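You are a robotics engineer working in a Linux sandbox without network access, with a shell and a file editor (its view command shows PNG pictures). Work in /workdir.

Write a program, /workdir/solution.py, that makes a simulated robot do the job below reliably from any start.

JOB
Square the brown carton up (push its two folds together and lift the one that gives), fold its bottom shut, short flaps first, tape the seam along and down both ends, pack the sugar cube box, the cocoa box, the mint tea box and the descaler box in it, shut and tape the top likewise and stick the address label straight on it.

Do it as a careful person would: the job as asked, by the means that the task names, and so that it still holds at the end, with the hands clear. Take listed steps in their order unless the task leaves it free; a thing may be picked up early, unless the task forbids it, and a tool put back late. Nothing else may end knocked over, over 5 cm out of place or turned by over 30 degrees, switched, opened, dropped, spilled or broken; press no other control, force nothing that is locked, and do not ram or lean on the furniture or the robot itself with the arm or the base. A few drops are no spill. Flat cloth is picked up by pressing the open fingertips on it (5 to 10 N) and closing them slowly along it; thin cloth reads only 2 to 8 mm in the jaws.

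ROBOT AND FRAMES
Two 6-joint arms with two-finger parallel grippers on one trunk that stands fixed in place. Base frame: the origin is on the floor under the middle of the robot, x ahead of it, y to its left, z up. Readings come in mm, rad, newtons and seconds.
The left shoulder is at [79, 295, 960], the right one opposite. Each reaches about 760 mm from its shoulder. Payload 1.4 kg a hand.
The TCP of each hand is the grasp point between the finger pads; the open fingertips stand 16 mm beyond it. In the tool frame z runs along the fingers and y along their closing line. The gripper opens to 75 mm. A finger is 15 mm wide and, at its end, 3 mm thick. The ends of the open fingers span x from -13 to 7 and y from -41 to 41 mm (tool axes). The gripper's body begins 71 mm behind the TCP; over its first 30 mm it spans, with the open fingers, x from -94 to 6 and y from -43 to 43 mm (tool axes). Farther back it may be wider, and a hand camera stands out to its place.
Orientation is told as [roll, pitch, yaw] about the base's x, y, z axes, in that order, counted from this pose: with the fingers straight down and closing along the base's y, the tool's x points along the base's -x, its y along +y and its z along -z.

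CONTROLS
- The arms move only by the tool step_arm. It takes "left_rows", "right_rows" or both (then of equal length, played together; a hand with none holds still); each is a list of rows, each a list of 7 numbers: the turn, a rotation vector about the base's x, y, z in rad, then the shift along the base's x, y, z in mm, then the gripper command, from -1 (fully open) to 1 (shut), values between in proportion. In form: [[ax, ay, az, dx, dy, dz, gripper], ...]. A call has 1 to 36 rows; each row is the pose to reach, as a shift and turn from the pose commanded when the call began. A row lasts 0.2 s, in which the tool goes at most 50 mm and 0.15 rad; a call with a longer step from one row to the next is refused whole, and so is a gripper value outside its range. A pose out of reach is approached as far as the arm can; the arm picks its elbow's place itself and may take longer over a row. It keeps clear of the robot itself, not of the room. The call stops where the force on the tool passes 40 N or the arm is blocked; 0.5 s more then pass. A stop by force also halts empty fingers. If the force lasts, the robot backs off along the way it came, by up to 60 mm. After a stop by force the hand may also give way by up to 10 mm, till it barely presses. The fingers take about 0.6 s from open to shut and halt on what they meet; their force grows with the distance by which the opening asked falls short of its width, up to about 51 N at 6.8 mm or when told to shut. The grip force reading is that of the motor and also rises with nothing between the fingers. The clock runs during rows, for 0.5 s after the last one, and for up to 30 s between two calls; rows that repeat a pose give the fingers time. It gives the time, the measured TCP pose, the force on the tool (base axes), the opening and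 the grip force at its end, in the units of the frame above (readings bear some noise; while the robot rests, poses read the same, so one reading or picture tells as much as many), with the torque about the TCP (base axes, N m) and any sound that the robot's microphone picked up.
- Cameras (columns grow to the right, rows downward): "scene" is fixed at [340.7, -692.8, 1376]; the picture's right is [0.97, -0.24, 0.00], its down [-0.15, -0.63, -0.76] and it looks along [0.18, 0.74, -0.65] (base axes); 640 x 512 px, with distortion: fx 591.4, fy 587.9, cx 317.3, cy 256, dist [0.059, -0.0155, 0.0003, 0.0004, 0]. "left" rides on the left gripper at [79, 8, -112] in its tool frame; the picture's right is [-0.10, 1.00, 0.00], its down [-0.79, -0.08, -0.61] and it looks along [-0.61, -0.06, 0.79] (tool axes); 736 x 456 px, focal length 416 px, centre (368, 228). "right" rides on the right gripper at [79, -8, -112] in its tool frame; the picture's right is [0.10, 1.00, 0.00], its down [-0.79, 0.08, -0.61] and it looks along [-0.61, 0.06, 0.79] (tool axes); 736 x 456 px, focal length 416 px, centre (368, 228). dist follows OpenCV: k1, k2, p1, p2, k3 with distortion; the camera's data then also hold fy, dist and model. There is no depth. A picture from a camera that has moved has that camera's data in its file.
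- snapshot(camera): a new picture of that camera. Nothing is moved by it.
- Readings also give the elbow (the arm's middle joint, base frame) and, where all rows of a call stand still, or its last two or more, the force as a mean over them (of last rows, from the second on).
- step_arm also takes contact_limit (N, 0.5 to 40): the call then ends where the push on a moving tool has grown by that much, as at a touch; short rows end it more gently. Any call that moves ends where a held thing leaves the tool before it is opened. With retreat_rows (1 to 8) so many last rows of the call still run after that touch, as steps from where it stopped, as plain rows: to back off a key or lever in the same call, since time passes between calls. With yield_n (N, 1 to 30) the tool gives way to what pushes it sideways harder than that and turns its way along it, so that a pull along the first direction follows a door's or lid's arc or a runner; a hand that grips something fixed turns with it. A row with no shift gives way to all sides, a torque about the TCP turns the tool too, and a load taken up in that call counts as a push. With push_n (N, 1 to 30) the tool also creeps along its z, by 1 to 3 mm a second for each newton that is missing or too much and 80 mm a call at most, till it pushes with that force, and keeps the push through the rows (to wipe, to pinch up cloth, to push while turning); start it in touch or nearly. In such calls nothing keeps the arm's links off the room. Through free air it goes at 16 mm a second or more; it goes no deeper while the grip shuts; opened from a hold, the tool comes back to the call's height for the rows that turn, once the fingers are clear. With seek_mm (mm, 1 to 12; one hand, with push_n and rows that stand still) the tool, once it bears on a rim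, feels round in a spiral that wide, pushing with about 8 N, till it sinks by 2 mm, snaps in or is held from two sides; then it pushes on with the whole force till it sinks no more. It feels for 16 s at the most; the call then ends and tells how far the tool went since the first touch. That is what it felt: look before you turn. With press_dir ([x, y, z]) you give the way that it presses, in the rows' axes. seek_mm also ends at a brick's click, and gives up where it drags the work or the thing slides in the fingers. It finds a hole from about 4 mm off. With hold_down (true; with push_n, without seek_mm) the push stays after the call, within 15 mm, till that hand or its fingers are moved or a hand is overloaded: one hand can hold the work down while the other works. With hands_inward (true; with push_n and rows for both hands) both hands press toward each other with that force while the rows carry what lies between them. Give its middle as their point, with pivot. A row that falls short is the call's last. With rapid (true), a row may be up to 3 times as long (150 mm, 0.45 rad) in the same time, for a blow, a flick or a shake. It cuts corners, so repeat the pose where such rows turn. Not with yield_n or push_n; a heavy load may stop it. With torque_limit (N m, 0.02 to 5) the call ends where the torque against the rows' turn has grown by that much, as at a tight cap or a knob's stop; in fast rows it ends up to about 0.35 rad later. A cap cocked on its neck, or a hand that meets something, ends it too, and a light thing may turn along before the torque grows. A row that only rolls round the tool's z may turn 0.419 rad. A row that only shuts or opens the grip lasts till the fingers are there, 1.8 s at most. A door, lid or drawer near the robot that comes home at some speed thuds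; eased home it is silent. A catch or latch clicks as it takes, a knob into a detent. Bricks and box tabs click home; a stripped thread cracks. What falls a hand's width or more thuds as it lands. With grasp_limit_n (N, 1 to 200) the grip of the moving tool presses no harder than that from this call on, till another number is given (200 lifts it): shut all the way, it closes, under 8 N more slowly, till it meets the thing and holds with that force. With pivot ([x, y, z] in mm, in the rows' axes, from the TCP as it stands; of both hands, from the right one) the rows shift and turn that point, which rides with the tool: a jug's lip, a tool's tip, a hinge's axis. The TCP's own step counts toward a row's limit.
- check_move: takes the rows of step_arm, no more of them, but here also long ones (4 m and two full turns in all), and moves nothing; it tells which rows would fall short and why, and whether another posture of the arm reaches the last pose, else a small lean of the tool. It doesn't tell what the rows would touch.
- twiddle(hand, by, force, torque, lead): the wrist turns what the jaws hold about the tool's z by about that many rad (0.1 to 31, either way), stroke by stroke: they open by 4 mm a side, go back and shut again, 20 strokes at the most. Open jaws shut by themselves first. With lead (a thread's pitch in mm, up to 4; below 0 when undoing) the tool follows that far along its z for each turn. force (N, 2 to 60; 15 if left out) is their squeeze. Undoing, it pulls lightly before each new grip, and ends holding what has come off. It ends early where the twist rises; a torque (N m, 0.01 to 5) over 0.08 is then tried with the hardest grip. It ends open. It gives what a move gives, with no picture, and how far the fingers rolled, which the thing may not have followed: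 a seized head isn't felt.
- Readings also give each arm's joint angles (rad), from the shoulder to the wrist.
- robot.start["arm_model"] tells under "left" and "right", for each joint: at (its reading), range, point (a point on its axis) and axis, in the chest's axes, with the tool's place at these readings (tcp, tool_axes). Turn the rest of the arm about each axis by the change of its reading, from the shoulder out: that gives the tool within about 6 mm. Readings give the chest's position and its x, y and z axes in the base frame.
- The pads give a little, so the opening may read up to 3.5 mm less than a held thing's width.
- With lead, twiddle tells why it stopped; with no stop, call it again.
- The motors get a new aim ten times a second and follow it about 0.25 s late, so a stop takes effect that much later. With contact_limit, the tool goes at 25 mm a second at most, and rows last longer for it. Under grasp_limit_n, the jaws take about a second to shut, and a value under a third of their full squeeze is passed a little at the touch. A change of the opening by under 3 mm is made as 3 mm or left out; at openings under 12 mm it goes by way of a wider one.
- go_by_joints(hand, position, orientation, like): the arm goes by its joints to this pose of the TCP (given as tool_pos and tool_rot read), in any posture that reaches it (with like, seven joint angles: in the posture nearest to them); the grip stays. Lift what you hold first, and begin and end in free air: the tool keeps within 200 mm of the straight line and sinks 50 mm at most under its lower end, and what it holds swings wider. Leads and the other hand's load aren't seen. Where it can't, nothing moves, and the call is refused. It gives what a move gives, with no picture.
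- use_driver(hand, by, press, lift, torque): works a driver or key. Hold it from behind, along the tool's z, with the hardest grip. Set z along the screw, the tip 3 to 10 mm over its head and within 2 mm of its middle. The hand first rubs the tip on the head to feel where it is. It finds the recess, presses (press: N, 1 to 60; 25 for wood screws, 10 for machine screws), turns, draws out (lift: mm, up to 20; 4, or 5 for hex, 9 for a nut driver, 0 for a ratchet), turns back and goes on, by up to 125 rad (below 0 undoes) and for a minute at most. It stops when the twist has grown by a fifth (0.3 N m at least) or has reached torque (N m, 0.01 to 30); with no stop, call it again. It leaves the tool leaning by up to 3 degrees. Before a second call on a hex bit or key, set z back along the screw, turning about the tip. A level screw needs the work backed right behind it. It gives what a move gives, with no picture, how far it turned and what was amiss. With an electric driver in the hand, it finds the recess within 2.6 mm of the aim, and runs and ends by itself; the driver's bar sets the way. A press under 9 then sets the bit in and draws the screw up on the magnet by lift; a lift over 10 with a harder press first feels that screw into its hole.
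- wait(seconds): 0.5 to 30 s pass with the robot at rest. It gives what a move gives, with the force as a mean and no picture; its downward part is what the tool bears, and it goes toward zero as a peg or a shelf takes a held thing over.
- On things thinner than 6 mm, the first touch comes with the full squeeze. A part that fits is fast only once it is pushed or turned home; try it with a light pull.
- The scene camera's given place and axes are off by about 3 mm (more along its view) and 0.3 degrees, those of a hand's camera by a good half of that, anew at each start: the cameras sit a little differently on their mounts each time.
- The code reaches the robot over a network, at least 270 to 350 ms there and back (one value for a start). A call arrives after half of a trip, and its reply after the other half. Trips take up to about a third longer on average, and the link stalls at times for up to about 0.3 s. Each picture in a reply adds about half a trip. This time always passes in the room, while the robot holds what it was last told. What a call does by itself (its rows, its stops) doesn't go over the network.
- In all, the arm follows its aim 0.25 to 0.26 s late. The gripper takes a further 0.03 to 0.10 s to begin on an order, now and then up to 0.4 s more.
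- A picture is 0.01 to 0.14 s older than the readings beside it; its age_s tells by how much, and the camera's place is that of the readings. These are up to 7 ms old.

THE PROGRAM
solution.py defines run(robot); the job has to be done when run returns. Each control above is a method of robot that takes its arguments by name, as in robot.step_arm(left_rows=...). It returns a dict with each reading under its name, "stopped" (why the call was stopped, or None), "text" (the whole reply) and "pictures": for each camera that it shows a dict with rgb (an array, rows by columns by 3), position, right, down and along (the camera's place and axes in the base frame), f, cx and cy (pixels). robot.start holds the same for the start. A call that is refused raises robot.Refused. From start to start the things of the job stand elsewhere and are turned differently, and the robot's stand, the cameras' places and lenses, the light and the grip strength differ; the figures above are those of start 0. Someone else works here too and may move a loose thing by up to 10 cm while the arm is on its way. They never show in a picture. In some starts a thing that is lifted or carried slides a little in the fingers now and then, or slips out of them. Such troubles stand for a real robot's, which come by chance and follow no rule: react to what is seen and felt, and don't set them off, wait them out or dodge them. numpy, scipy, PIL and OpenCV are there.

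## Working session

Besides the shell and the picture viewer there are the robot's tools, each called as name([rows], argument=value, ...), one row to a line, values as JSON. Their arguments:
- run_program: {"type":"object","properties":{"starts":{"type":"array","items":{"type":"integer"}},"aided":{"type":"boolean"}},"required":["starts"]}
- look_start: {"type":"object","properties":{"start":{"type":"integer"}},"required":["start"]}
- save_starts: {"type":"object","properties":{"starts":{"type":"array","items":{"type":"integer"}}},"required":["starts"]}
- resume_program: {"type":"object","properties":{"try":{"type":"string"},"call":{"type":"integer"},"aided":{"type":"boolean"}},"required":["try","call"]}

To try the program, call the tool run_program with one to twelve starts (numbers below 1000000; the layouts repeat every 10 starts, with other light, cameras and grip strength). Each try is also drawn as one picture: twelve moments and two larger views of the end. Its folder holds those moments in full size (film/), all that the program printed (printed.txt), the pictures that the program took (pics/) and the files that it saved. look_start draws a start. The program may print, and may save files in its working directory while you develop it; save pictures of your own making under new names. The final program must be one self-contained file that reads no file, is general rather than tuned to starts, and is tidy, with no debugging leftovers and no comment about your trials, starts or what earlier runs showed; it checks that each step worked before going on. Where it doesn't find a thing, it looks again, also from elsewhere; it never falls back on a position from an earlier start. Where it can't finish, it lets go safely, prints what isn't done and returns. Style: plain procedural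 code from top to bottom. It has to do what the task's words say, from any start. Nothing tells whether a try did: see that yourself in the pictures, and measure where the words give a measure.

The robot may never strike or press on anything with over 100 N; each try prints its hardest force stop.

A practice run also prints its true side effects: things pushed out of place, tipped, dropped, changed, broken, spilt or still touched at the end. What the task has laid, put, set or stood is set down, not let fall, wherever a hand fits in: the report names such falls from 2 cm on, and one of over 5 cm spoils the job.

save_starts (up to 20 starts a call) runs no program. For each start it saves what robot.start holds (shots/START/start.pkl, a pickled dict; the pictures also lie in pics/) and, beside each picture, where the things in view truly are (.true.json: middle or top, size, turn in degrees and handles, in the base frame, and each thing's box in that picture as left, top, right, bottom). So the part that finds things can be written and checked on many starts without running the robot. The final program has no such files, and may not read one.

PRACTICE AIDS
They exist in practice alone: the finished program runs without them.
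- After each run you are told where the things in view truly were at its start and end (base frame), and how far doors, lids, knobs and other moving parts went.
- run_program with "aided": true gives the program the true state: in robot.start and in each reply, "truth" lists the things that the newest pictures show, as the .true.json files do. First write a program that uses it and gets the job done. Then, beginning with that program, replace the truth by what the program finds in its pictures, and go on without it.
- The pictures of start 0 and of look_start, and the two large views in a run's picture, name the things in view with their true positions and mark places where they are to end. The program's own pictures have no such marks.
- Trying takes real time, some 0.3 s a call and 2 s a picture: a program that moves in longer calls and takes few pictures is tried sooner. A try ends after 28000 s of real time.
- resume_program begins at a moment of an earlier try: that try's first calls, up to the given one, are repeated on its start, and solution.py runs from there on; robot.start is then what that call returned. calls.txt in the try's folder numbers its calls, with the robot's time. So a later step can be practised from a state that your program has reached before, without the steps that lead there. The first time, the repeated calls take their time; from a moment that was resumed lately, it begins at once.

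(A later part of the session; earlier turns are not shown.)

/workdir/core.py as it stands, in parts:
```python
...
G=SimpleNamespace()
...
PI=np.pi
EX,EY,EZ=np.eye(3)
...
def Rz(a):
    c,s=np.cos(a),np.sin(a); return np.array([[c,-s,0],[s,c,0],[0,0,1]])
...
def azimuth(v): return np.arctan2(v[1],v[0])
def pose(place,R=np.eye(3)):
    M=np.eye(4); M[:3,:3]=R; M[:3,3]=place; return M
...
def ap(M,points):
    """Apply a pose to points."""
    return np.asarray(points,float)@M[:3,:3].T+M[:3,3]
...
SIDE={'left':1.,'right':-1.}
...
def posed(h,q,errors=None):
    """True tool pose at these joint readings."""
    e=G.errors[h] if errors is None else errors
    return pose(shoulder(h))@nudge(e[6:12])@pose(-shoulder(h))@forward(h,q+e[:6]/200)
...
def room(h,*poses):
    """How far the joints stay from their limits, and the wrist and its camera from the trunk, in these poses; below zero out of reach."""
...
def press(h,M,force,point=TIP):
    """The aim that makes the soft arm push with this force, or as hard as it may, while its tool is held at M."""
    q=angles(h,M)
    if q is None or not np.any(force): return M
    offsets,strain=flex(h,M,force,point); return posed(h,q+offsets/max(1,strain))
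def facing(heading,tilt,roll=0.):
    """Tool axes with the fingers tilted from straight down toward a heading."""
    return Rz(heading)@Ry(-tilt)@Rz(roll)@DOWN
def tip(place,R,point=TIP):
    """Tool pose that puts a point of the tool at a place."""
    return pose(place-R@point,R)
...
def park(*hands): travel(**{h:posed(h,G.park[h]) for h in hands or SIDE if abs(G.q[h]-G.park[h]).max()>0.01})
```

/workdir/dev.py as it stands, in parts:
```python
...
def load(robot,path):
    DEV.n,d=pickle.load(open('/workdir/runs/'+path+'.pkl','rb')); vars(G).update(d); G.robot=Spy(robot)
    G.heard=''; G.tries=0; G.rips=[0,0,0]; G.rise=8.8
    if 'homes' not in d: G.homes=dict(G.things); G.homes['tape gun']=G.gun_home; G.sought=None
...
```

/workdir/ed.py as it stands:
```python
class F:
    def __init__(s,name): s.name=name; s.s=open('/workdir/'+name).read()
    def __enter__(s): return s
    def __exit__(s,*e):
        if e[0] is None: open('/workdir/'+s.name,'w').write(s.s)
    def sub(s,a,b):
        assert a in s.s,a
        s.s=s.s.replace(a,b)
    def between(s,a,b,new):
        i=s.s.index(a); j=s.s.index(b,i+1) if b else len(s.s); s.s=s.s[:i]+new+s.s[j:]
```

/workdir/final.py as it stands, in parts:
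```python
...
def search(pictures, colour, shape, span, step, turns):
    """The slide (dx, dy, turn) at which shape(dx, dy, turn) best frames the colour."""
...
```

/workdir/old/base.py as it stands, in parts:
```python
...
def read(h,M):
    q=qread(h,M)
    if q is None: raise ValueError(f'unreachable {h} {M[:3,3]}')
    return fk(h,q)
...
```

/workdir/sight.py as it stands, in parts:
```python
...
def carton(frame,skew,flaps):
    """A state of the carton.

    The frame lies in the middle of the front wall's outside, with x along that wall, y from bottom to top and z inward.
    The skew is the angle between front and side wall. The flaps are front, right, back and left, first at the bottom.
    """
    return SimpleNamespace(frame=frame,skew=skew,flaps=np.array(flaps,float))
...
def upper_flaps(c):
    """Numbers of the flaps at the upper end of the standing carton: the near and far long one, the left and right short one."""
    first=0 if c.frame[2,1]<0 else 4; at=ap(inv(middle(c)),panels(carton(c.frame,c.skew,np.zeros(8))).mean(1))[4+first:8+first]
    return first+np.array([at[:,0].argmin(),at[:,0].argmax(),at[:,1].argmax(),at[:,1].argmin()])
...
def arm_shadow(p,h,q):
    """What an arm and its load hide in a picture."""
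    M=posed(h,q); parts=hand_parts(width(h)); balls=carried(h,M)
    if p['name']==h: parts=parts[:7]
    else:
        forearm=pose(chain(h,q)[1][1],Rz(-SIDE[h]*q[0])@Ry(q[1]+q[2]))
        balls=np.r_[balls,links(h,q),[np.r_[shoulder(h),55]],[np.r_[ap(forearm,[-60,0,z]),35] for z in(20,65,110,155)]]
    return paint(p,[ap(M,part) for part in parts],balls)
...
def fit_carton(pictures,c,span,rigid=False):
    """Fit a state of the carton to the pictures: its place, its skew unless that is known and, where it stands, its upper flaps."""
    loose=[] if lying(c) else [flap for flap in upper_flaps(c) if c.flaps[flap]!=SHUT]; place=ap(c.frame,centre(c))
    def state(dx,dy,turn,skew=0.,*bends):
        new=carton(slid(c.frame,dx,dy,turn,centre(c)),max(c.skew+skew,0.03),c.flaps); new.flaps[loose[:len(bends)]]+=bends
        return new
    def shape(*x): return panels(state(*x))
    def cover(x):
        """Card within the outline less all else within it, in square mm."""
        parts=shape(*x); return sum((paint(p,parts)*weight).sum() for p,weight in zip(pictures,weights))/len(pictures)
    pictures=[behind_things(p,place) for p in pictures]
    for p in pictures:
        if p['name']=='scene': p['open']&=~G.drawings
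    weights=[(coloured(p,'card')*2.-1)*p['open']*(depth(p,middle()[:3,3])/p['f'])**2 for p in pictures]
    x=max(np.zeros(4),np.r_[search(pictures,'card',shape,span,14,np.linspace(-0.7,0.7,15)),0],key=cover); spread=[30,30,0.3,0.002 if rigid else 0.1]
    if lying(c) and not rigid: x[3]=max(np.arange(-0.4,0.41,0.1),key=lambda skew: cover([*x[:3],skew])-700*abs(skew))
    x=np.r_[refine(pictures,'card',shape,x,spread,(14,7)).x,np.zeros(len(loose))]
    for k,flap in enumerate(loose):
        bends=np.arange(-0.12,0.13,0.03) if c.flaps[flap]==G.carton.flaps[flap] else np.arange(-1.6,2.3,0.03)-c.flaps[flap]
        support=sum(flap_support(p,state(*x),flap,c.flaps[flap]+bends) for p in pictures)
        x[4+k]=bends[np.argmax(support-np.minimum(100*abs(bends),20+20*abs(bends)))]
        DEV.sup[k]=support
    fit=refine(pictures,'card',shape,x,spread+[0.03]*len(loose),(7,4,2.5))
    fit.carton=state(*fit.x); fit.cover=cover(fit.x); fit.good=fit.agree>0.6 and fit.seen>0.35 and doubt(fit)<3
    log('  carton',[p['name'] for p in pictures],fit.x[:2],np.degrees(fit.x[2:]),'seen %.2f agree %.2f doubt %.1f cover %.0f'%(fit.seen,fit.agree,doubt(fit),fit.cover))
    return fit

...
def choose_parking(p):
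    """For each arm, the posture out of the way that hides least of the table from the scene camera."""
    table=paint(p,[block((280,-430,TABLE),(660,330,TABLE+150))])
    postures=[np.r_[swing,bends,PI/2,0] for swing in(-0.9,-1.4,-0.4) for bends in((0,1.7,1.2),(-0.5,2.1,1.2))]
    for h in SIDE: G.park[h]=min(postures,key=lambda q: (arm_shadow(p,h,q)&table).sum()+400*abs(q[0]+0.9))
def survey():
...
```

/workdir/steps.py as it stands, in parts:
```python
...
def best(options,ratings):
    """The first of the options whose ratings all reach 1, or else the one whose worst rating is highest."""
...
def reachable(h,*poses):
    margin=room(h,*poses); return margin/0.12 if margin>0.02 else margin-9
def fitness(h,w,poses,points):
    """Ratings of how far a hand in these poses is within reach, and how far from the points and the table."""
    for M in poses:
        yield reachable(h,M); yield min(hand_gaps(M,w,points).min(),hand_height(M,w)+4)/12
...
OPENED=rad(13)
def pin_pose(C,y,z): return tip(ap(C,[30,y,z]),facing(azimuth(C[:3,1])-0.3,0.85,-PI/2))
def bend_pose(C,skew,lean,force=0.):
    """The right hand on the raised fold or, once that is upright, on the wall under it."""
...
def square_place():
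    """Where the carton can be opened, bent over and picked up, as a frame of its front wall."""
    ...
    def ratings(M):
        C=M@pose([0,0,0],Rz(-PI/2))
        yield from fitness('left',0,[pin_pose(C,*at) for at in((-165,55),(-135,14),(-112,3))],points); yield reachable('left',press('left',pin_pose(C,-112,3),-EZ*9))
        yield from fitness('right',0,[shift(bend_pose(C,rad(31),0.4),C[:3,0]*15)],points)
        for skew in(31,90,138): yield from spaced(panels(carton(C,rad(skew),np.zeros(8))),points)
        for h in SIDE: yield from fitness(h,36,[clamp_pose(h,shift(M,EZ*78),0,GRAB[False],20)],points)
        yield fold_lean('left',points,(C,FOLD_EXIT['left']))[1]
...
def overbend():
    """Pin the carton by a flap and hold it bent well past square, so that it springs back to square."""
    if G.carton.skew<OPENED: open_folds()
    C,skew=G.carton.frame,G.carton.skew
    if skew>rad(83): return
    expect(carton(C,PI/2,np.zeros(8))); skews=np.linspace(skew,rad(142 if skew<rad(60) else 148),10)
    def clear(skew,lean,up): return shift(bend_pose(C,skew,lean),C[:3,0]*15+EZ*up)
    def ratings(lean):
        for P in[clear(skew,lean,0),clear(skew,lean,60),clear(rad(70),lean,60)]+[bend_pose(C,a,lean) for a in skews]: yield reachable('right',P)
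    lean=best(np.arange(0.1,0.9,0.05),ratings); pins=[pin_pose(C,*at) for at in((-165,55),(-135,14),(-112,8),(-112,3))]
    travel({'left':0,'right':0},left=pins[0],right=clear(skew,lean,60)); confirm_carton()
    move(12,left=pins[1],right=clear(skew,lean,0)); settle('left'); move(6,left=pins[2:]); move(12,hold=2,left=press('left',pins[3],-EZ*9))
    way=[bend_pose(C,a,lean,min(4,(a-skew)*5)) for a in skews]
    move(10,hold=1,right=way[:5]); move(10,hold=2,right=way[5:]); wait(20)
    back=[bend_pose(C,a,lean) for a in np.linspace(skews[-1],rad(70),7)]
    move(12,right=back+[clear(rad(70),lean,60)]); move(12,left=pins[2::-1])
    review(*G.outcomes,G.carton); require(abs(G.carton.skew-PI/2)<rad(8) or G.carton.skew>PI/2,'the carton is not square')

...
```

```bash
cd /workdir && cat main.py && grep -n "def upper_flaps" -A8 *.py | grep -v "final\|solution" ; grep -n "def posed" -A5 core.py sight.py; grep -n "def placed" -A5 core.py sight.py;  grep -n "def middle" -A5 core.py sight.py; grep -n "def centre" -A5 core.py sight.py; cat mkexp.sh; grep -v "fold_lean\|best of" runs/199_start143/dbg.txt | tail -60
```

```text
#### The job
def begin(robot):
    G.robot=robot; G.last=robot.start; G.errors={'left':np.zeros(18),'right':np.zeros(18),'scene':np.zeros(6)}
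    G.sent,G.q,G.aim,G.lag,G.trim,G.park,G.things,G.held,G.load,G.weight=({} for _ in range(10))
    G.opening={h:75. for h in SIDE}; G.adrift=set(); G.heard=''
    G.gains={name:np.full(3,1/80) for name in('scene',*SIDE)}; G.carton=G.sought=None; G.outcomes=[]; G.rips=[0,0,0]; G.rise=8.8
    G.sizes={name:np.array(size,float) for name,(_,size) in BOXES.items()}
    for h in SIDE: forget_aim(h); release(h)
    p=snap('scene'); G.drawings=np.zeros_like(p['open']); choose_parking(p)
CLOSING=[('fold the far long flap',fold_long,1),('fold the near long flap',fold_long,-1),('turn the tape gun',turn_gun),('tape the seam',tape)]
JOB=[('calibrate',calibrate),('find the things',survey),('open the carton',open_folds),('square the carton',overbend),('turn the bottom up',tumble,False),('fold the short bottom flaps',fold_short,rad(152)),*CLOSING,
    ('lay the carton down',tumble,True),('stand the carton up',stand_up),('splay the short top flaps',splay),
    *[(f'pack the {name}',pack,name) for name in BOXES],('fold the short top flaps',fold_short,rad(132)),*CLOSING,('put the tape gun back',return_gun),('peel the label off',peel_label),('stick the label on',stick_label)]
def give_way(*ways):
    """Shift the hands by the first of these ways that the arms can go."""
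    for way in ways:
        try: move(10,**{h:toward(h,G.aim[h],d) for h,d in way.items()}); return
        except Trouble:
            for h in way: anchor(h)
def at_carton(h):
    """Whether a hand's fingertips are in the carton or among its upper flaps."""
    return G.carton and G.carton.skew>OPENED and not lying(G.carton) and all(abs(ap(inv(middle())@here(h),TIP))<[85,115,135])
def free_hands():
    """Stop pressing, let go of a flap, back off, and put back what the hands still hold."""
    for h in SIDE:
        if h in G.adrift: anchor(h)
        G.trim[h]=np.zeros(6); held=G.held[h]
        if held and held.name!='label' and width(h)<12: G.things[held.name]=held.source; G.sought=held.name; release(h)
    busy=[h for h in SIDE if abs(G.q[h]-G.park[h]).max()>0.01]
    if busy: give_way({h:miss(h) for h in busy})
    for h in busy:
        if not G.held[h] and G.opening[h]==0 and width(h)>1: grip(h,min(75,width(h)+14),grasp_limit_n=200)
        for _ in range(4):
            give_way({h:EZ*45 if G.held[h] else G.aim[h][:3,2]*-45},{h:EZ*45},{h:EX*30+EZ*30},{h:EZ*30-EX*30})
            if not at_carton(h): break
    for h in SIDE:
        if G.held[h] and G.held[h].name!='label': lay(h,G.held[h].source)
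    park(*sorted(SIDE,reverse=G.tries%2==0))
def recover():
    """After a step has gone wrong, look at everything anew and bring the carton back if it has been moved."""
    free_hands(); before=G.carton
    if not G.things: return
    see_carton(before,*G.outcomes); scene=snap('scene')
    for name in set(G.things)&{'label',*BOXES}:
        M=locate(name,[scene],G.things[name],*USUAL[name][1:])
        if M is not None: G.things[name]=M; compare(name)
    if G.sought in G.things: find(G.sought,scene); G.sought=None
    square=abs(G.carton.skew-PI/2)<0.2 and lying(G.carton)==lying(before) and abs(before.skew-PI/2)<0.2
    if square and not G.held['left'] and not alike(middle(),middle(before),30,0.2): slide(middle(before))
def attempt(name,step,arguments):
    """Try a step a few times, whatever it is that goes wrong. Tells whether it worked."""
    for G.tries in range(5):
        try:
            if G.tries: recover()
            step(*arguments); expect(); return True
        except Exception as trouble: print(f'Could not {name}: {trouble}.'); log('TROUBLE',trouble,[(fr.name,fr.lineno) for fr in traceback.extract_tb(trouble.__traceback__)][1:-1])
    return False
def run(robot):
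    begin(robot)
    for done,(name,step,*arguments) in enumerate(JOB):
        if attempt(name,step,arguments): continue
        attempt('free the hands',free_hands,()); print('Not done:',', '.join(name for name,*_ in JOB[done:])); return
    print('The carton is packed, taped and labelled.')
--
--
--
--
sight.py:57:def upper_flaps(c):
sight.py-58-    """Numbers of the flaps at the upper end of the standing carton: the near and far long one, the left and right short one."""
sight.py-59-    first=0 if c.frame[2,1]<0 else 4; at=ap(inv(middle(c)),panels(carton(c.frame,c.skew,np.zeros(8))).mean(1))[4+first:8+first]
sight.py-60-    return first+np.array([at[:,0].argmin(),at[:,0].argmax(),at[:,1].argmax(),at[:,1].argmin()])
sight.py-61-def folded(flaps,angle,c=None):
sight.py-62-    """The carton as it would be with these flaps at this angle."""
sight.py-63-    c=carton(**vars(c or G.carton)); c.flaps[flaps]=angle; return c
sight.py-64-def flat(frame): return carton(frame,rad(2.2),np.zeros(8))
sight.py-65-
--
sight_v126.py:56:def upper_flaps(c):
sight_v126.py-57-    """Numbers of the flaps at the upper end of the standing carton: the near and far long one, the left and right short one."""
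sight_v126.py-58-    first=0 if c.frame[2,1]<0 else 4; at=ap(inv(middle(c)),panels(carton(c.frame,c.skew,np.zeros(8))).mean(1))[4+first:8+first]
sight_v126.py-59-    return first+np.array([at[:,0].argmin(),at[:,0].argmax(),at[:,1].argmax(),at[:,1].argmin()])
sight_v126.py-60-def folded(flaps,angle,c=None):
sight_v126.py-61-    """The carton as it would be with these flaps at this angle."""
sight_v126.py-62-    c=carton(**vars(c or G.carton)); c.flaps[flaps]=angle; return c
sight_v126.py-63-def flat(frame): return carton(frame,rad(2.2),np.zeros(8))
sight_v126.py-64-
--
core.py:110:def posed(h,q,errors=None):
core.py-111-    """True tool pose at these joint readings."""
core.py-112-    e=G.errors[h] if errors is None else errors
core.py-113-    return pose(shoulder(h))@nudge(e[6:12])@pose(-shoulder(h))@forward(h,q+e[:6]/200)
core.py-114-def angles(h,M):
core.py-115-    """Joint readings at which the tool truly has this pose, or None."""
sight.py:52:def placed(M,c=None):
sight.py-53-    """The carton as it would be with its middle at M."""
sight.py-54-    c=c or G.carton; return carton(M@inv(middle(c))@c.frame,c.skew,c.flaps)
sight.py-55-def lying(c): return abs(c.frame[2,1])<0.5
sight.py-56-def on_flaps(): return middle()[2,3]>TABLE+100
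sight.py-57-def upper_flaps(c):
sight.py:48:def middle(c=None):
sight.py-49-    """Upright frame in the carton's middle, with y along its long walls toward the robot's left."""
sight.py-50-    c=c or G.carton; y=unit(c.frame[:3,0]*[1,1,0]); y*=np.sign(y[1])
sight.py-51-    return pose(ap(c.frame,centre(c)),np.c_[np.cross(y,EZ),y,EZ])
sight.py-52-def placed(M,c=None):
sight.py-53-    """The carton as it would be with its middle at M."""
sight.py:36:def centre(c): return np.array([75*np.cos(c.skew),0,CARD+75*np.sin(c.skew)])
sight.py-37-def panels(c):
sight.py-38-    """The four walls and eight flaps as slabs."""
sight.py-39-    side=np.array([np.cos(c.skew),0,np.sin(c.skew)])*150; folds=np.array([[-105,0,CARD],[105,0,CARD]]); folds=np.r_[folds,folds[::-1]+side]
sight.py-40-    slabs=np.zeros((12,8,3))
sight.py-41-    for i,(a,b) in enumerate(zip(folds,np.roll(folds,-1,0))):
# usage: mkexp.sh "CASES dict" "extra python"
cp exp_log.py exp.py; echo "CASES=$1" >> exp.py; printf "%s\n" "$2" >> exp.py; sh mk.sh
SAVED 2 call 125
== 3 square the carton 38s 21:47:42
TROUBLE a pose is out of reach of the left arm [('overbend', 886), ('travel', 296)]
  carton ['scene'] [-0.  0.] [-0.  0.] seen 1.00 agree 0.97 doubt 0.3 cover 69717
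  carton ['scene'] [   7.7 -108.7] [-1.7 -7.5] seen 1.00 agree 0.51 doubt 0.4 cover 62180
  SEE carton [ 435. -110.  784.] 92 sk 24 [0 0 0 0 0 0 0 0]
  locate label ['scene'] [-0.  0. -0.] seen 1.00 agree 1.00 fill 0.94 doubt 0.6
  SEE label [595. 168. 825.] -4
  locate descaler box ['scene'] [-0. -0.  0.] seen 0.61 agree 1.00 fill 0.98 doubt 1.2
  SEE descaler box [476. 215. 765.] 6
  locate mint tea box ['scene'] [-0.1  0.1 -0. ] seen 1.00 agree 1.00 fill 0.95 doubt 0.7
  SEE mint tea box [466. 138. 770.] -2
  locate sugar cube box ['scene'] [ 0.1  0.2 -0. ] seen 1.00 agree 0.85 fill 0.99 doubt 0.8
  SEE sugar cube box [352. 157. 768.] -14
  locate cocoa box ['scene'] [-0.1  0.1  0. ] seen 0.99 agree 0.97 fill 0.81 doubt 0.9
  SEE cocoa box [362. 265. 770.] -18
TROUBLE a pose is out of reach of the left arm [('overbend', 886), ('travel', 296)]
  carton ['scene'] [0. 0.] [ 0. -0.] seen 1.00 agree 0.97 doubt 0.3 cover 69703
  carton ['scene'] [   7.3 -126.1] [-2.  -1.3] seen 1.00 agree 0.36 doubt 1.8 cover 58138
  SEE carton [ 435. -110.  784.] 92 sk 24 [0 0 0 0 0 0 0 0]
  locate label ['scene'] [ 0.  0. -0.] seen 1.00 agree 1.00 fill 0.94 doubt 0.6
  SEE label [595. 168. 825.] -4
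  locate descaler box ['scene'] [ 0.  0. -0.] seen 0.61 agree 1.00 fill 0.98 doubt 1.2
  SEE descaler box [476. 215. 765.] 6
  locate mint tea box ['scene'] [-0.1 -0.1 -0. ] seen 1.00 agree 1.00 fill 0.95 doubt 0.7
  SEE mint tea box [466. 138. 770.] -2
  locate sugar cube box ['scene'] [-0.  -0.1  0. ] seen 1.00 agree 0.84 fill 0.99 doubt 0.8
  SEE sugar cube box [352. 156. 768.] -14
  locate cocoa box ['scene'] [ 0.1 -0.1  0. ] seen 0.99 agree 0.95 fill 0.81 doubt 0.9
  SEE cocoa box [362. 265. 770.] -18
TROUBLE a pose is out of reach of the left arm [('overbend', 886), ('travel', 296)]
  carton ['scene'] [0. 0.] [ 0. -0.] seen 1.00 agree 0.97 doubt 0.3 cover 69721
  carton ['scene'] [   7.5 -124.4] [-2.  -1.9] seen 1.00 agree 0.36 doubt 1.7 cover 58559
  SEE carton [ 435. -110.  784.] 92 sk 24 [0 0 0 0 0 0 0 0]
  locate label ['scene'] [-0. -0.  0.] seen 1.00 agree 1.00 fill 0.93 doubt 0.6
  SEE label [595. 168. 825.] -4
  locate descaler box ['scene'] [0. 0. 0.] seen 0.61 agree 1.00 fill 0.98 doubt 1.2
  SEE descaler box [476. 215. 765.] 6
  locate mint tea box ['scene'] [-0. -0.  0.] seen 1.00 agree 1.00 fill 0.95 doubt 0.7
  SEE mint tea box [466. 138. 770.] -2
  locate sugar cube box ['scene'] [ 0.   0.1 -0. ] seen 1.00 agree 0.84 fill 0.99 doubt 0.8
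  SEE sugar cube box [352. 157. 768.] -14
  locate cocoa box ['scene'] [-0.  -0.1  0. ] seen 0.99 agree 0.94 fill 0.81 doubt 0.9
  SEE cocoa box [362. 265. 770.] -18
TROUBLE a pose is out of reach of the left arm [('overbend', 886), ('travel', 296)]
  carton ['scene'] [0. 0.] [ 0. -0.] seen 1.00 agree 0.96 doubt 0.3 cover 69726
  carton ['scene'] [   7.7 -108.4] [-1.3 -7.6] seen 1.00 agree 0.56 doubt 0.4 cover 62402
  SEE carton [ 435. -110.  784.] 92 sk 24 [0 0 0 0 0 0 0 0]
  locate label ['scene'] [-0.  0. -0.] seen 1.00 agree 1.00 fill 0.93 doubt 0.6
  SEE label [595. 168. 825.] -4
  locate descaler box ['scene'] [-0. -0. -0.] seen 0.61 agree 1.00 fill 0.98 doubt 1.2
  SEE descaler box [476. 215. 765.] 6
  locate mint tea box ['scene'] [0. 0. 0.] seen 1.00 agree 1.00 fill 0.95 doubt 0.7
  SEE mint tea box [466. 138. 770.] -2
  locate sugar cube box ['scene'] [ 0.   0.1 -0. ] seen 1.00 agree 0.86 fill 0.99 doubt 0.8
  SEE sugar cube box [352. 157. 768.] -14
  locate cocoa box ['scene'] [ 0.1 -0.  -0. ] seen 0.98 agree 0.96 fill 0.80 doubt 0.9
  SEE cocoa box [362. 265. 770.] -18
TROUBLE a pose is out of reach of the left arm [('overbend', 886), ('travel', 296)]
== END 21:48:09
```

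```bash
cd /workdir && grep -v "fold_lean\|best of" runs/199_start143/dbg.txt | grep -n "" | sed -n 1,200p | grep -v "locate\|SEE .* box\|SEE label\|SEE leaflet\|SEE tape" | head -70; cat mk.sh; sed -n 1,200p exp_log.py | head -80; grep -n "def room" -A8 core.py; grep -n "def facing" -A4 core.py
```

```text
1:== 0 calibrate 0s 21:44:23
2:#2 t=3 L [ 236.4  522.1 1002.6] e=[-1.1 -1.7 -5.6] F=[-0.1 -2.2 -2.2] w=75.0; 
3:#3 t=7 R [ 233.9 -521.2 1010.5] e=[-3.6  2.6  2.4] F=[ 1.6 -1.9  2.5] w=75.0; 
4:  carton ['scene'] [ -5.1 -11.3] [-8.5 -0.5] seen 1.00 agree 0.96 doubt 0.3 cover 79016
5:  views 12
6:#6 t=13 R [ 387.5 -195.9 1004.7] e=[4.9 4.4 2. ] F=[-3.3 -0.4 -2.3] w=75.0; 
7:#7 t=16 R [ 436.9 -249.1  907.9] e=[0.8 0.4 1.2] F=[-6.2  1.4 -0.8] w=75.0; 
8:  adjust 2 rms 0.20
9:#9 t=19 R [ 463.  -125.6  882. ] e=[1.8 4.2 1.9] F=[-6.6 -3.2 -1.3] w=75.0; 
10:  adjust 3 rms 0.23
11:#11 t=22 R [327.9 -47.3 919.6] e=[ 0.2  3.  -1.3] F=[2.2 4.2 0.2] w=75.0; 
12:  adjust 4 rms 0.30
13:#13 t=26 R [369.4 -63.6 875.4] e=[-1.3 -1.1 -2.5] F=[ 1.8  3.2 -2.2] w=75.0; 
14:#15 t=30 R [ 375.3 -212.2  881.5] e=[-0.2 -4.   1.9] F=[-3.7 -0.8 -0.6] w=75.0; 
15:#17 t=32 R [ 295.6 -163.2  968.9] e=[-1.4 -0.4 -0.8] F=[3.9 0.7 1.6] w=75.0; 
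16:#19 t=35 R [ 335.1 -231.9  888.4] e=[-0.5  1.2 -2.2] F=[-0.1  0.   2.1] w=75.0; 
17:#21 t=40 R [ 392.2 -155.2  880.8] e=[-2.3  0.3 -0.1] F=[-1.9 -1.5 -0.6] w=75.0; 
18:#23 t=43 R [ 428.6 -196.3  894.5] e=[ 2.1 -2.6 -0. ] F=[ 0.3  0.2 -2.6] w=75.0; 
19:#25 t=46 R [ 472.1 -255.9  908.3] e=[-1.7 -3.2 -2. ] F=[4.8 0.3 0.6] w=75.0; 
20:#27 t=49 R [ 469.7 -337.7  974.7] e=[-1.4  2.3  1.5] F=[-6.   1.2 -2.5] w=75.0; 
21:#29 t=53 R [432.6 -51.5 984.8] e=[-1.6  3.7  1. ] F=[-3.  -3.5 -1.4] w=75.0; 
22:#31 t=60 R [ 238.7 -516.7 1003.7] e=[-0.5  0.6 -2. ] F=[ 2.9 -2.   2.5] w=75.0; 
23:  adjust 13 rms 0.65
24:  views 12
25:#33 t=66 L [ 384.6  199.5 1001.4] e=[ 1.8 -0.9 -1.4] F=[-2.7  1.7 -2.7] w=75.0; 
26:#34 t=69 L [414.4  60.4 890.1] e=[ 0.  -0.3  0.7] F=[-5.   2.1 -0.7] w=75.0; 
27:  adjust 14 rms 0.65
28:#36 t=72 L [355.4  39.3 931.5] e=[ 1.7 -0.1  1.4] F=[ 4.8 -1.5  1.2] w=75.0; 
29:  adjust 15 rms 0.66
30:#38 t=76 L [374.6 -25.1 879.1] e=[-1.6  1.4  0.2] F=[ 1.6 -0.7  1.7] w=75.0; 
31:  adjust 16 rms 0.66
32:#40 t=79 L [295.8  42.5 971.5] e=[-1.5  1.2 -0.3] F=[ 1.  -0.5 -2.3] w=75.0; 
33:#42 t=82 L [315.5 -69.2 923.1] e=[0.2 0.3 0.1] F=[-6.3 10.1 -4.5] w=75.0; 
34:#44 t=85 L [346.4 -94.1 874.5] e=[-1.5 -1.4  0.9] F=[-0.6  0.2  1.6] w=75.0; 
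35:#46 t=88 L [ 313.5 -146.6  910.2] e=[ 2.  -0.2 -0.6] F=[ 3.9 -4.8  0.4] w=75.0; 
36:#48 t=92 L [413.1 -32.3 901.2] e=[-0.7  0.2  1.1] F=[-0.6  0.7  1. ] w=75.0; 
37:#50 t=97 L [397.3   6.4 894.4] e=[-0.4  1.3 -1.4] F=[ 5.8 -5.3  0.9] w=75.0; 
38:#52 t=100 L [506.4  -6.6 887.4] e=[-1.1 -0.1  2. ] F=[-6.1  3.9 -1.2] w=75.0; 
39:#54 t=102 L [451.2 -57.9 890.6] e=[-3.3 -1.8  3.4] F=[-4.7  4.5 -1.2] w=75.0; 
40:#56 t=105 L [476.7 -43.6 923.3] e=[ 1.6  0.3 -3.4] F=[ 4.6 -3.9  1.2] w=75.0; 
41:#58 t=113 L [ 232.1  529.3 1008.1] e=[-0.6 -1.9 -2. ] F=[2.3 2.5 1.5] w=75.0; 
42:  adjust 25 rms 0.89
43:  carton ['scene'] [-0. -0.] [ 0. -0.] seen 1.00 agree 0.95 doubt 0.3 cover 78375
44:  errors {'left': array([ -0.9,   3.5,  -0.4,  -8.1,  -5.7,  -3.1, -12.9,  -0.8,   1.6,   1.5,  -1.8,   0.3,  -0.1,   1.9,  -3.2,  -0.4,  -0.5,  -0.3]), 'right': array([-0.4, -2.6,  3.1,  9.2, -0.4, -3.6, 11.7, -0.1, -5.2, -1.1,  0.1, -0.1,  1.1,  2. ,  0.6, -0.2,  0.1, -0.1]), 'scene': array([-0. , -0.6, -1.1,  0. ,  0.3,  0.3])}
45:SAVED 0 call 59
46:== 1 find the things 11s 21:45:37
47:  carton ['scene'] [-0. -0.] [ 0. -0.] seen 1.00 agree 0.96 doubt 0.3 cover 78360
48:  SEE carton [ 466. -116.  756.] 81 sk 2 [0 0 0 0 0 0 0 0]
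64:SAVED 1 call 61
65:== 2 open the carton 16s 21:45:57
66:  skid [ 466.3 -116.5] [ 450. -155.] [81.3 90. ]
67:  route left 1 4 lack 0 
68:#62 t=132 L [478.4 -22.8 829.5] e=[-0.9 -1.1  2.5] F=[-4.2  2.3  1.8] w=29.8; 
69:#63 t=136 R [ 450.3 -212.1  825.2] e=[-0.5 -0.9 -1.8] F=[ 0.9 -0.2  1.9] w=30.1; 
70:  carton ['scene'] [-0.4 -0.3] [ 0.2 -0. ] seen 0.64 agree 0.93 doubt 0.3 cover 32421
71:  SEE carton [ 466. -117.  756.] 82 sk 2 [0 0 0 0 0 0 0 0]
72:#65 t=139 L [479.  -22.7 788.7] e=[-0.4 -1.   1.7] F=[ 2.6 -1.5  2.2] w=29.8; R [ 448.6 -212.7  785.6] e=[-2.2 -1.5 -1.4] F=[0.8 0.2 2.9] w=30.1; 
73:#66 t=140 L [477.6 -22.1 784. ] e=[-1.8 -0.5 -2.9] F=[ 0.9 -0.4  0.8] w=29.8; R [ 448.5 -211.1  785. ] e=[-2.3  0.1 -2. ] F=[-3.7 -0.4  0.7] w=30.1; 
74:#67 t=141 L [476.3 -20.8 783.3] e=[-3.2  0.9 -3.8] F=[-4.1  2.9  0.6] w=29.8; R [ 452.8 -211.1  787.4] e=[2.  0.2 0.4] F=[-3.7 -1.8  0.6] w=30.1; 
75:#68 t=143 L [477.6 -21.4 785.2] e=[-1.8  0.3 -1.9] F=[-4.2  2.9 -0.6] w=29.8; R [ 453.5 -210.   788.3] e=[2.8 1.3 1.3] F=[ 2.  -0.3 -1.2] w=30.1; 
76:#69 t=146 L [475.4 -19.4 773.6] e=[ 17.5 -13.7  26.1] F=[-0.8  1.   5.9] w=29.8; R [ 446.5 -211.4  774.8] e=[21.5  6.6 16.5] F=[-1.  -0.4  9.1] w=30.0; 
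77:#70 t=149 L [441.5 -60.4 772.7] e=[26.9 -1.1 24.4] F=[-2.7  5.   4. ] w=29.8; R [ 448.1 -254.7  776.3] e=[26.7 17.4 19.3] F=[2.8 2.9 3.5] w=30.1; 
78:#71 t=153 L [450.6 -57.3 823.6] e=[ 1.9  2.  -3.5] F=[-1.8  1.  -3.1] w=29.8; R [ 448.3 -249.7  826.8] e=[-0.6  1.2 -0.2] F=[ 0.6  0.7 -3.1] w=30.1; 
79:#72 t=160 L [ 231.6  531.  1014. ] e=[-1.2  1.3  4.5] F=[1.9 1.  0.2] w=29.8; 
80:#73 t=164 R [ 240.2 -511.7 1006.2] e=[1.3 0.5 3.3] F=[ 1.   0.5 -3.6] w=30.1; 
81:  carton ['scene'] [0. 0.] [0. 0.] seen 0.95 agree 0.51 doubt 0.5 cover 83757
82:  carton ['scene'] [0. 0.] [0. 0.] seen 0.95 agree 0.49 doubt 0.5 cover 83762
83:#76 t=171 L [ 330.7  -13.3 1017.6] e=[1.3 1.4 2.8] F=[-3.6  4.1 -4. ] w=75.0; 
84:  carton ['scene', 'left'] [1.2 2.8] [ 1.2 -0. ] seen 0.83 agree 0.96 doubt 0.1 cover 71274
85:  SEE carton [ 451. -152.  756.] 91 sk 2 [0 0 0 0 0 0 0 0]
cat core.py sight.py steps.py main.py dev.py exp.py > solution.py
import glob
CASES={'110_start4*/st_1':2}; LAST=99; RETRY=1
def run(robot):
    DEV.keep=1; first=0; last=LAST
    try:
        if robot.start['clock']>5:
            found={p[14:-4]:v for k,v in CASES.items() for p in glob.glob('/workdir/runs/'+k+'.pkl')}
            def unlike(k):
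                r=pickle.load(open('/workdir/runs/'+k+'.pkl','rb'))[1]['last']
                return abs(r['clock']-robot.start['clock'])/3+sum(norm(np.subtract(r[h+'_tool_pos'],robot.start[h+'_tool_pos'])) for h in SIDE)
            case=min(found,key=unlike); load(robot,case); log('CASE',case,unlike(case)); first=int(case.split('_')[-1])+1; last=found[case]; hook(case)
        else: begin(Spy(robot))
        for i,(name,step,*args) in list(enumerate(JOB))[first:last+1]:
            DEV.stage=i; log('==',i,name,'%.0fs'%time.process_time(),time.strftime('%H:%M:%S'))
            if not RETRY: step(*args)
            elif not attempt(name,step,args): attempt('free the hands',free_hands,()); break
            save(str(i))
        log('== END',time.strftime('%H:%M:%S'))
    except Exception: log(traceback.format_exc(limit=-4))
    dump()
def hook(case): pass
_log=log
def log(*a):
    _log(*a)
    if a and a[0] in('  far','  down'): G.robot.snapshot(camera='scene'); _log('  PIC',DEV.n)
_steady=steady
def steady(M):
    G.robot.snapshot(camera='scene'); _log('  PIC steady',DEV.n); _steady(M)
def tape_logged():
    try: tape()
    finally:
        if not any(G.held.values()) and not any(G.rips): _log('  TAIL',far_tail())
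JOB=[(name,tape_logged if step is tape else step,*a) for name,step,*a in JOB]
118:def room(h,*poses):
119-    """How far the joints stay from their limits, and the wrist and its camera from the trunk, in these poses; below zero out of reach."""
120-    least=9.
121-    for M in poses:
122-        q=angles(h,M)
123-        if q is None: return -1.
124-        centres=abs(ap(M,[[80,0,-114],[-44,0,-166]])); trunk=norm(np.maximum(centres-TRUNK[:,None],0),axis=2)-[28,41]
125-        least=min(least,(q-LIMITS[:,0]).min(),(LIMITS[:,1]-q).min(),trunk.min()/100)
126-    return least
143:def facing(heading,tilt,roll=0.):
144-    """Tool axes with the fingers tilted from straight down toward a heading."""
145-    return Rz(heading)@Ry(-tilt)@Rz(roll)@DOWN
146-def tip(place,R,point=TIP):
147-    """Tool pose that puts a point of the tool at a place."""
```

```bash
cd /workdir && grep -n "def load" -A10 dev.py && cat > /tmp/t_pin.py <<'EOF'
import sys,os,pickle
os.chdir('/tmp')
src=''.join(open('/workdir/'+f).read() for f in('core.py','sight.py','steps.py','main.py','dev.py'))
exec(compile(src,'all','exec'))
class R: pass
r=R(); st=pickle.load(open('/workdir/runs/199_start143/st_2.pkl','rb'))
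r.start=st[1]['last']
try: load(r,'199_start143/st_2')
except Exception as e: print('load',repr(e))
C=G.carton.frame; print(C.round(2),np.degrees(G.carton.skew))
def pin(C,y,z,u,hd,tilt): return tip(ap(C,[u,y,z]),facing(azimuth(C[:3,1])+hd,tilt,-PI/2))
for u in(30,0,-30):
  for hd in(-0.3,-0.6,-0.9):
    print(u,hd,[['%.2f'%room('left',pin(C,*at,u,hd,tilt)) for at in((-165,55),(-135,14),(-112,3))] for tilt in(0.85,0.65,0.45)])
print(square_place().round(2))
EOF
python3 /tmp/t_pin.py
```

```text
24:def load(robot,path):
25-    DEV.n,d=pickle.load(open('/workdir/runs/'+path+'.pkl','rb')); vars(G).update(d); G.robot=Spy(robot)
26-    G.heard=''; G.tries=0; G.rips=[0,0,0]; G.rise=8.8
27-    if 'homes' not in d: G.homes=dict(G.things); G.homes['tape gun']=G.gun_home; G.sought=None
28-def true_carton(truth,c):
29-    t={k.replace('brown carton','').strip():v for k,v in truth.items() if k.startswith('brown carton')}; skew=c.skew; fl=c.flaps.copy()
30-    for n in ('left wall','right wall'):
31-        if n in t: skew=rad(t[n]['now'])
32-    if 'back wall' in t: skew=PI-rad(t['back wall']['now'])
33-    keys=['','right wall','back wall','left wall']+[f'{n} {e} flap' for e in('bottom','top') for n in('front','right','back','left')]
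34-    for i,k in enumerate(keys[4:]):
[[  0.    1.    0.  432.9]
 [ -1.    0.    0.  -41.9]
 [  0.    0.    1.  750. ]
 [  0.    0.    0.    1. ]] 23.924417562298764
30 -0.3 [['-0.18', '-0.20', '-0.17'], ['0.08', '0.11', '0.18'], ['0.40', '0.44', '0.53']]
30 -0.6 [['-0.12', '-0.19', '-0.12'], ['0.10', '0.12', '0.20'], ['0.38', '0.43', '0.52']]
30 -0.9 [['0.05', '-0.10', '0.06'], ['0.23', '0.20', '0.31'], ['0.45', '0.47', '0.57']]
0 -0.3 [['-0.19', '-0.20', '-0.18'], ['0.07', '0.11', '0.17'], ['0.39', '0.43', '0.53']]
0 -0.6 [['-0.13', '-0.20', '-0.12'], ['0.09', '0.12', '0.19'], ['0.37', '0.42', '0.51']]
0 -0.9 [['0.05', '-0.11', '0.05'], ['0.22', '0.19', '0.30'], ['0.44', '0.46', '0.57']]
-30 -0.3 [['-0.20', '-0.20', '-0.18'], ['0.06', '0.10', '0.17'], ['0.38', '0.43', '0.52']]
-30 -0.6 [['-0.14', '-0.20', '-0.13'], ['0.08', '0.11', '0.19'], ['0.37', '0.42', '0.51']]
-30 -0.9 [['0.04', '-0.11', '0.04'], ['0.21', '0.19', '0.29'], ['0.43', '0.46', '0.56']]
[[  0.   1.   0. 480.]
 [ -1.   0.   0. -95.]
 [  0.   0.   1. 750.]
 [  0.   0.   0.   1.]]
```

```bash
cd /workdir && mkdir -p v3 && cp core.py sight.py steps.py main.py v3/ && python3 - <<'EOF'
from ed import F
with F('sight.py') as f:
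    f.sub("""        bends=np.arange(-0.12,0.13,0.03) if c.flaps[flap]==G.carton.flaps[flap] else np.arange(-1.6,2.3,0.03)-c.flaps[flap]
""","""        outermost,innermost=(-0.3,1.65) if flap in upper_flaps(c)[:2] else(-1.6,2.3)
        bends=np.arange(-0.12,0.13,0.03) if c.flaps[flap]==G.carton.flaps[flap] else np.arange(outermost,innermost,0.03)-c.flaps[flap]
""")
    f.sub("""for swing in(-0.9,-1.4,-0.4) for bends in((0,1.7,1.2),(-0.5,2.1,1.2))]
    for h in SIDE: G.park[h]=min(postures,key=lambda q: (arm_shadow(p,h,q)&table).sum()+400*abs(q[0]+0.9))""","""for swing in(-0.9,-0.8,-1.4,-0.4) for bends in((0,1.7,1.2),(-0.5,2.1,1.2))]
    for h in SIDE: G.park[h]=min((q for q in postures if posed(h,q)[1,3]<515),key=lambda q: (arm_shadow(p,h,q)&table).sum()+400*abs(q[0]+0.9))""")
with F('steps.py') as f:
    f.sub("""def pin_pose(C,y,z): return tip(ap(C,[30,y,z]),facing(azimuth(C[:3,1])-0.3,0.85,-PI/2))
""","""def pin_poses(C,tilt=0.85):
    \"\"\"The left hand on its way down on to the near flap of the front wall.\"\"\"
    return [tip(ap(C,[30,y,z]),facing(azimuth(C[:3,1])-0.3,tilt,-PI/2)) for y,z in((-165,55),(-135,14),(-112,8),(-112,3))]
""")
    f.sub("""        C=M@pose([0,0,0],Rz(-PI/2))
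        yield from fitness('left',0,[pin_pose(C,*at) for at in((-165,55),(-135,14),(-112,3))],points); yield reachable('left',press('left',pin_pose(C,-112,3),-EZ*9))
""","""        C=M@pose([0,0,0],Rz(-PI/2)); pins=pin_poses(C)
        yield from fitness('left',0,pins,points); yield reachable('left',press('left',pins[3],-EZ*9))
""")
    f.sub("""    lean=best(np.arange(0.1,0.9,0.05),ratings); pins=[pin_pose(C,*at) for at in((-165,55),(-135,14),(-112,8),(-112,3))]
""","""    lean=best(np.arange(0.1,0.9,0.05),ratings); pins=max((pin_poses(C,tilt) for tilt in(0.85,0.75,0.65,0.58)),key=lambda pins: min(room('left',*pins),0.03))
""")
EOF
grep -n "pin_pose" steps.py; grep -n "G.park" core.py sight.py steps.py main.py | cut -c1-200
for s in 140 141 142 143 144 145 146 148 149 157; do echo $s $(grep -m2 "^#" runs/199_start$s/dbg.txt | cut -c1-42); done
ls shots | wc -l
cat > /tmp/t_park.py <<'EOF'
import sys,os,pickle,glob
os.chdir('/tmp')
src=''.join(open('/workdir/'+f).read() for f in('core.py','sight.py','steps.py','main.py','dev.py'))
exec(compile(src,'all','exec'))
class R: pass
r=R(); st=pickle.load(open('/workdir/runs/199_start143/st_2.pkl','rb')); r.start=st[1]['last']
sh=pickle.load(open(sorted(glob.glob('/workdir/shots/*/start.pkl'))[0],'rb')); r.start=sh
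load(r,'199_start143/st_2'); G.errors={'left':np.zeros(18),'right':np.zeros(18),'scene':np.zeros(6)}
for swing in(-0.9,-0.8,-1.4,-0.4):
    for bends in((0,1.7,1.2),(-0.5,2.1,1.2)):
        q=np.r_[swing,bends,PI/2,0]; print(swing,bends,[posed(h,q)[:3,3].round() for h in SIDE])
EOF
python3 /tmp/t_park.py; grep -n -i "trouble\|block\|stop" runs/199_start145/dbg.txt | head
```

```text
59:def pin_poses(C,tilt=0.85):
71:        C=M@pose([0,0,0],Rz(-PI/2)); pins=pin_poses(C)
176:    lean=best(np.arange(0.1,0.9,0.05),ratings); pins=max((pin_poses(C,tilt) for tilt in(0.85,0.75,0.65,0.58)),key=lambda pins: min(room('left',*pins),0.03))
core.py:306:def park(*hands): travel(**{h:posed(h,G.park[h]) for h in hands or SIDE if abs(G.q[h]-G.park[h]).max()>0.01})
sight.py:325:    for h in SIDE: G.park[h]=min((q for q in postures if posed(h,q)[1,3]<515),key=lambda q: (arm_shadow(p,h,q)&table).sum()+400*abs(q[0]+0.9))
main.py:5:    G.sent,G.q,G.aim,G.lag,G.trim,G.park,G.things,G.held,G.load,G.weight=({} for _ in range(10))
main.py:30:    busy=[h for h in SIDE if abs(G.q[h]-G.park[h]).max()>0.01]
140 #2 t=3 L [ 235.2 522.4 1007.8] e=[-2.3 -1 #3 t=8 R [ 106.1 -581.9 1008.1] e=[-2.6 -0
141 #2 t=3 L [ 235.2 522.9 1009.1] e=[-2.2 -0 #3 t=8 R [ 167.8 -442.7 1003.5] e=[-3.8 -2
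142 #2 t=3 L [ 235. 525.9 1007.6] e=[-2.6 2 #3 t=8 R [ 108. -580.8 1006.8] e=[-0.6 0
143 #2 t=3 L [ 236.4 522.1 1002.6] e=[-1.1 -1 #3 t=7 R [ 233.9 -521.2 1010.5] e=[-3.6 2
144 #2 t=4 L [ 236.3 522.9 1006.7] e=[-1.4 -0 #3 t=8 R [ 169.8 -442. 1002.8] e=[-1.7 -1
145 #2 t=3 L [174.9 534.8 990.2] e=[ 68.1 -49. #3 t=4 L [175.6 535. 990.2] e=[ 0.7 0.2
146 #2 t=4 L [ 237.4 524. 1008.3] e=[-0. 0 #3 t=7 R [ 238.3 -523.6 1007. ] e=[ 0.8 0
148 #2 t=3 L [ 236.2 522.8 1007. ] e=[-1.2 -0 #3 t=9 R [ 104.7 -581.9 1010.4] e=[-4.1 -0
149 #2 t=3 L [ 232.4 526.1 1006.7] e=[-5.4 2 #3 t=7 R [ 237.5 -520.4 1005.5] e=[ 0. 3
157 #2 t=3 L [ 236.4 524.9 1006.8] e=[-1. 1 #3 t=8 R [ 92.1 -475.1 1003.5] e=[1.8 1.4
110
-0.9 (0, 1.7, 1.2) [array([ 237.,  524., 1008.]), array([ 237., -524., 1008.])]
-0.9 (-0.5, 2.1, 1.2) [array([ 171.,  440., 1003.]), array([ 171., -440., 1003.])]
-0.8 (0, 1.7, 1.2) [array([ 259.,  505., 1008.]), array([ 259., -505., 1008.])]
-0.8 (-0.5, 2.1, 1.2) [array([ 185.,  428., 1003.]), array([ 185., -428., 1003.])]
-1.4 (0, 1.7, 1.2) [array([ 109.,  581., 1008.]), array([ 109., -581., 1008.])]
-1.4 (-0.5, 2.1, 1.2) [array([  90.,  477., 1003.]), array([  90., -477., 1003.])]
-0.4 (0, 1.7, 1.2) [array([ 323.,  411., 1008.]), array([ 323., -411., 1008.])]
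-0.4 (-0.5, 2.1, 1.2) [array([ 225.,  370., 1003.]), array([ 225., -370., 1003.])]
2:#2 t=3 L [174.9 534.8 990.2] e=[ 68.1 -49.3 -18.6] F=[-0.1 -0.7 -0.5] w=75.1; ['the left forearm leant on something, up to 32 N', 'stops so far: 1', 'stopped in row 10 (left hand): the arm was blocked; the commanded pose is now the measured one']
3:TROUBLE a move was cut short (stopped in row 10 (left hand): the arm was blocked; the commanded pose is now the measured one) [('calibrate', 692), ('park', 306), ('travel', 305)]
4:#3 t=4 L [175.6 535.  990.2] e=[ 0.7  0.2 -0. ] F=[-0.1  0.1  0.8] w=75.1; ['stops so far: 1']
5:#4 t=5 R [322.9 -94.  967.6] e=[0. 0. 0.] F=[ 0.9 -0.7  0.3] w=75.1; ['stops so far: 1']
6:#5 t=6 L [176.2 534.8 989.7] e=[ 0.6 -0.3 -0.5] F=[-1.4 -3.9 -1.2] w=75.1; R [322.9 -94.  967.6] e=[0. 0. 0.] F=[ 1.1  0.8 -0.1] w=75.1; ['stops so far: 1']
7:#6 t=8 L [ 173.5  528.8 1034. ] e=[ 0.2 -2.  -0.9] F=[-2.6 -4.6 -4.9] w=75.1; ['stops so far: 1']
8:#7 t=10 R [ 321.1  -94.5 1007.8] e=[-1.1 -0.6 -0.2] F=[-3.9 -4.  -2.7] w=75.1; ['stops so far: 1']
9:#8 t=11 L [ 163.3  534.9 1032. ] e=[ 56.2 -48.7  23.2] F=[ 0.8 -0.3 -0.1] w=75.1; ['the left forearm leant on something, up to 19 N', 'stops so far: 2', 'stopped in row 3 (left hand): the arm was blocked; the commanded pose is now the measured one']
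10:TROUBLE a move was cut short (stopped in row 3 (left hand): the arm was blocked; the commanded pose is now the measured one) [('recover', 1407), ('free_hands', 1404), ('park', 306), ('travel', 305)]
11:#9 t=12 L [ 163.9  534.6 1032. ] e=[ 0.6 -0.3 -0. ] F=[0.4 0.3 0.3] w=75.1; ['stops so far: 2']
```

```bash
cd /workdir && diff v3/sight.py sight.py | cut -c1-220; diff v3/steps.py steps.py | cut -c1-220; sh mkexp.sh "{'199_start143/st_2':4}" "RETRY=1; LAST=1" && python3 -c "import ast;ast.parse(open('solution.py').read())" && echo built
```

```text
245c245,246
<         bends=np.arange(-0.12,0.13,0.03) if c.flaps[flap]==G.carton.flaps[flap] else np.arange(-1.6,2.3,0.03)-c.flaps[flap]
---
>         outermost,innermost=(-0.3,1.65) if flap in upper_flaps(c)[:2] else(-1.6,2.3)
>         bends=np.arange(-0.12,0.13,0.03) if c.flaps[flap]==G.carton.flaps[flap] else np.arange(outermost,innermost,0.03)-c.flaps[flap]
323,324c324,325
<     postures=[np.r_[swing,bends,PI/2,0] for swing in(-0.9,-1.4,-0.4) for bends in((0,1.7,1.2),(-0.5,2.1,1.2))]
<     for h in SIDE: G.park[h]=min(postures,key=lambda q: (arm_shadow(p,h,q)&table).sum()+400*abs(q[0]+0.9))
---
>     postures=[np.r_[swing,bends,PI/2,0] for swing in(-0.9,-0.8,-1.4,-0.4) for bends in((0,1.7,1.2),(-0.5,2.1,1.2))]
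>     for h in SIDE: G.park[h]=min((q for q in postures if posed(h,q)[1,3]<515),key=lambda q: (arm_shadow(p,h,q)&table).sum()+400*abs(q[0]+0.9))
59c59,61
< def pin_pose(C,y,z): return tip(ap(C,[30,y,z]),facing(azimuth(C[:3,1])-0.3,0.85,-PI/2))
---
> def pin_poses(C,tilt=0.85):
>     """The left hand on its way down on to the near flap of the front wall."""
>     return [tip(ap(C,[30,y,z]),facing(azimuth(C[:3,1])-0.3,tilt,-PI/2)) for y,z in((-165,55),(-135,14),(-112,8),(-112,3))]
69,70c71,72
<         C=M@pose([0,0,0],Rz(-PI/2))
<         yield from fitness('left',0,[pin_pose(C,*at) for at in((-165,55),(-135,14),(-112,3))],points); yield reachable('left',press('left',pin_pose(C,-112,3),-EZ*9))
---
>         C=M@pose([0,0,0],Rz(-PI/2)); pins=pin_poses(C)
>         yield from fitness('left',0,pins,points); yield reachable('left',press('left',pins[3],-EZ*9))
174c176
<     lean=best(np.arange(0.1,0.9,0.05),ratings); pins=[pin_pose(C,*at) for at in((-165,55),(-135,14),(-112,8),(-112,3))]
---
>     lean=best(np.arange(0.1,0.9,0.05),ratings); pins=max((pin_poses(C,tilt) for tilt in(0.85,0.75,0.65,0.58)),key=lambda pins: min(room('left',*pins),0.03))
built
```

```bash
cd /workdir && python3 - <<'EOF'
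import glob,re,collections
lo=collections.Counter()
for f in glob.glob('runs/1[89][0-9]_start*/dbg.txt'):
    for l in open(f):
        m=re.search(r'SEE carton \[.*?\] -?\d+ sk \d+ \[(.*?)\]',l)
        if m:
            a=[int(float(x)) for x in m.group(1).split()]
            if len(a)==8:
                L=a[0::2]
                if min(L)<-15 or max(L)>94: lo[(f.split('/')[1],min(L),max(L))]+=1
for k,v in sorted(lo.items())[:40]: print(k,v)
EOF
```

```text
('199_start140', -70, 90) 4
('199_start140', -69, 90) 9
('199_start142', -67, 90) 1
```

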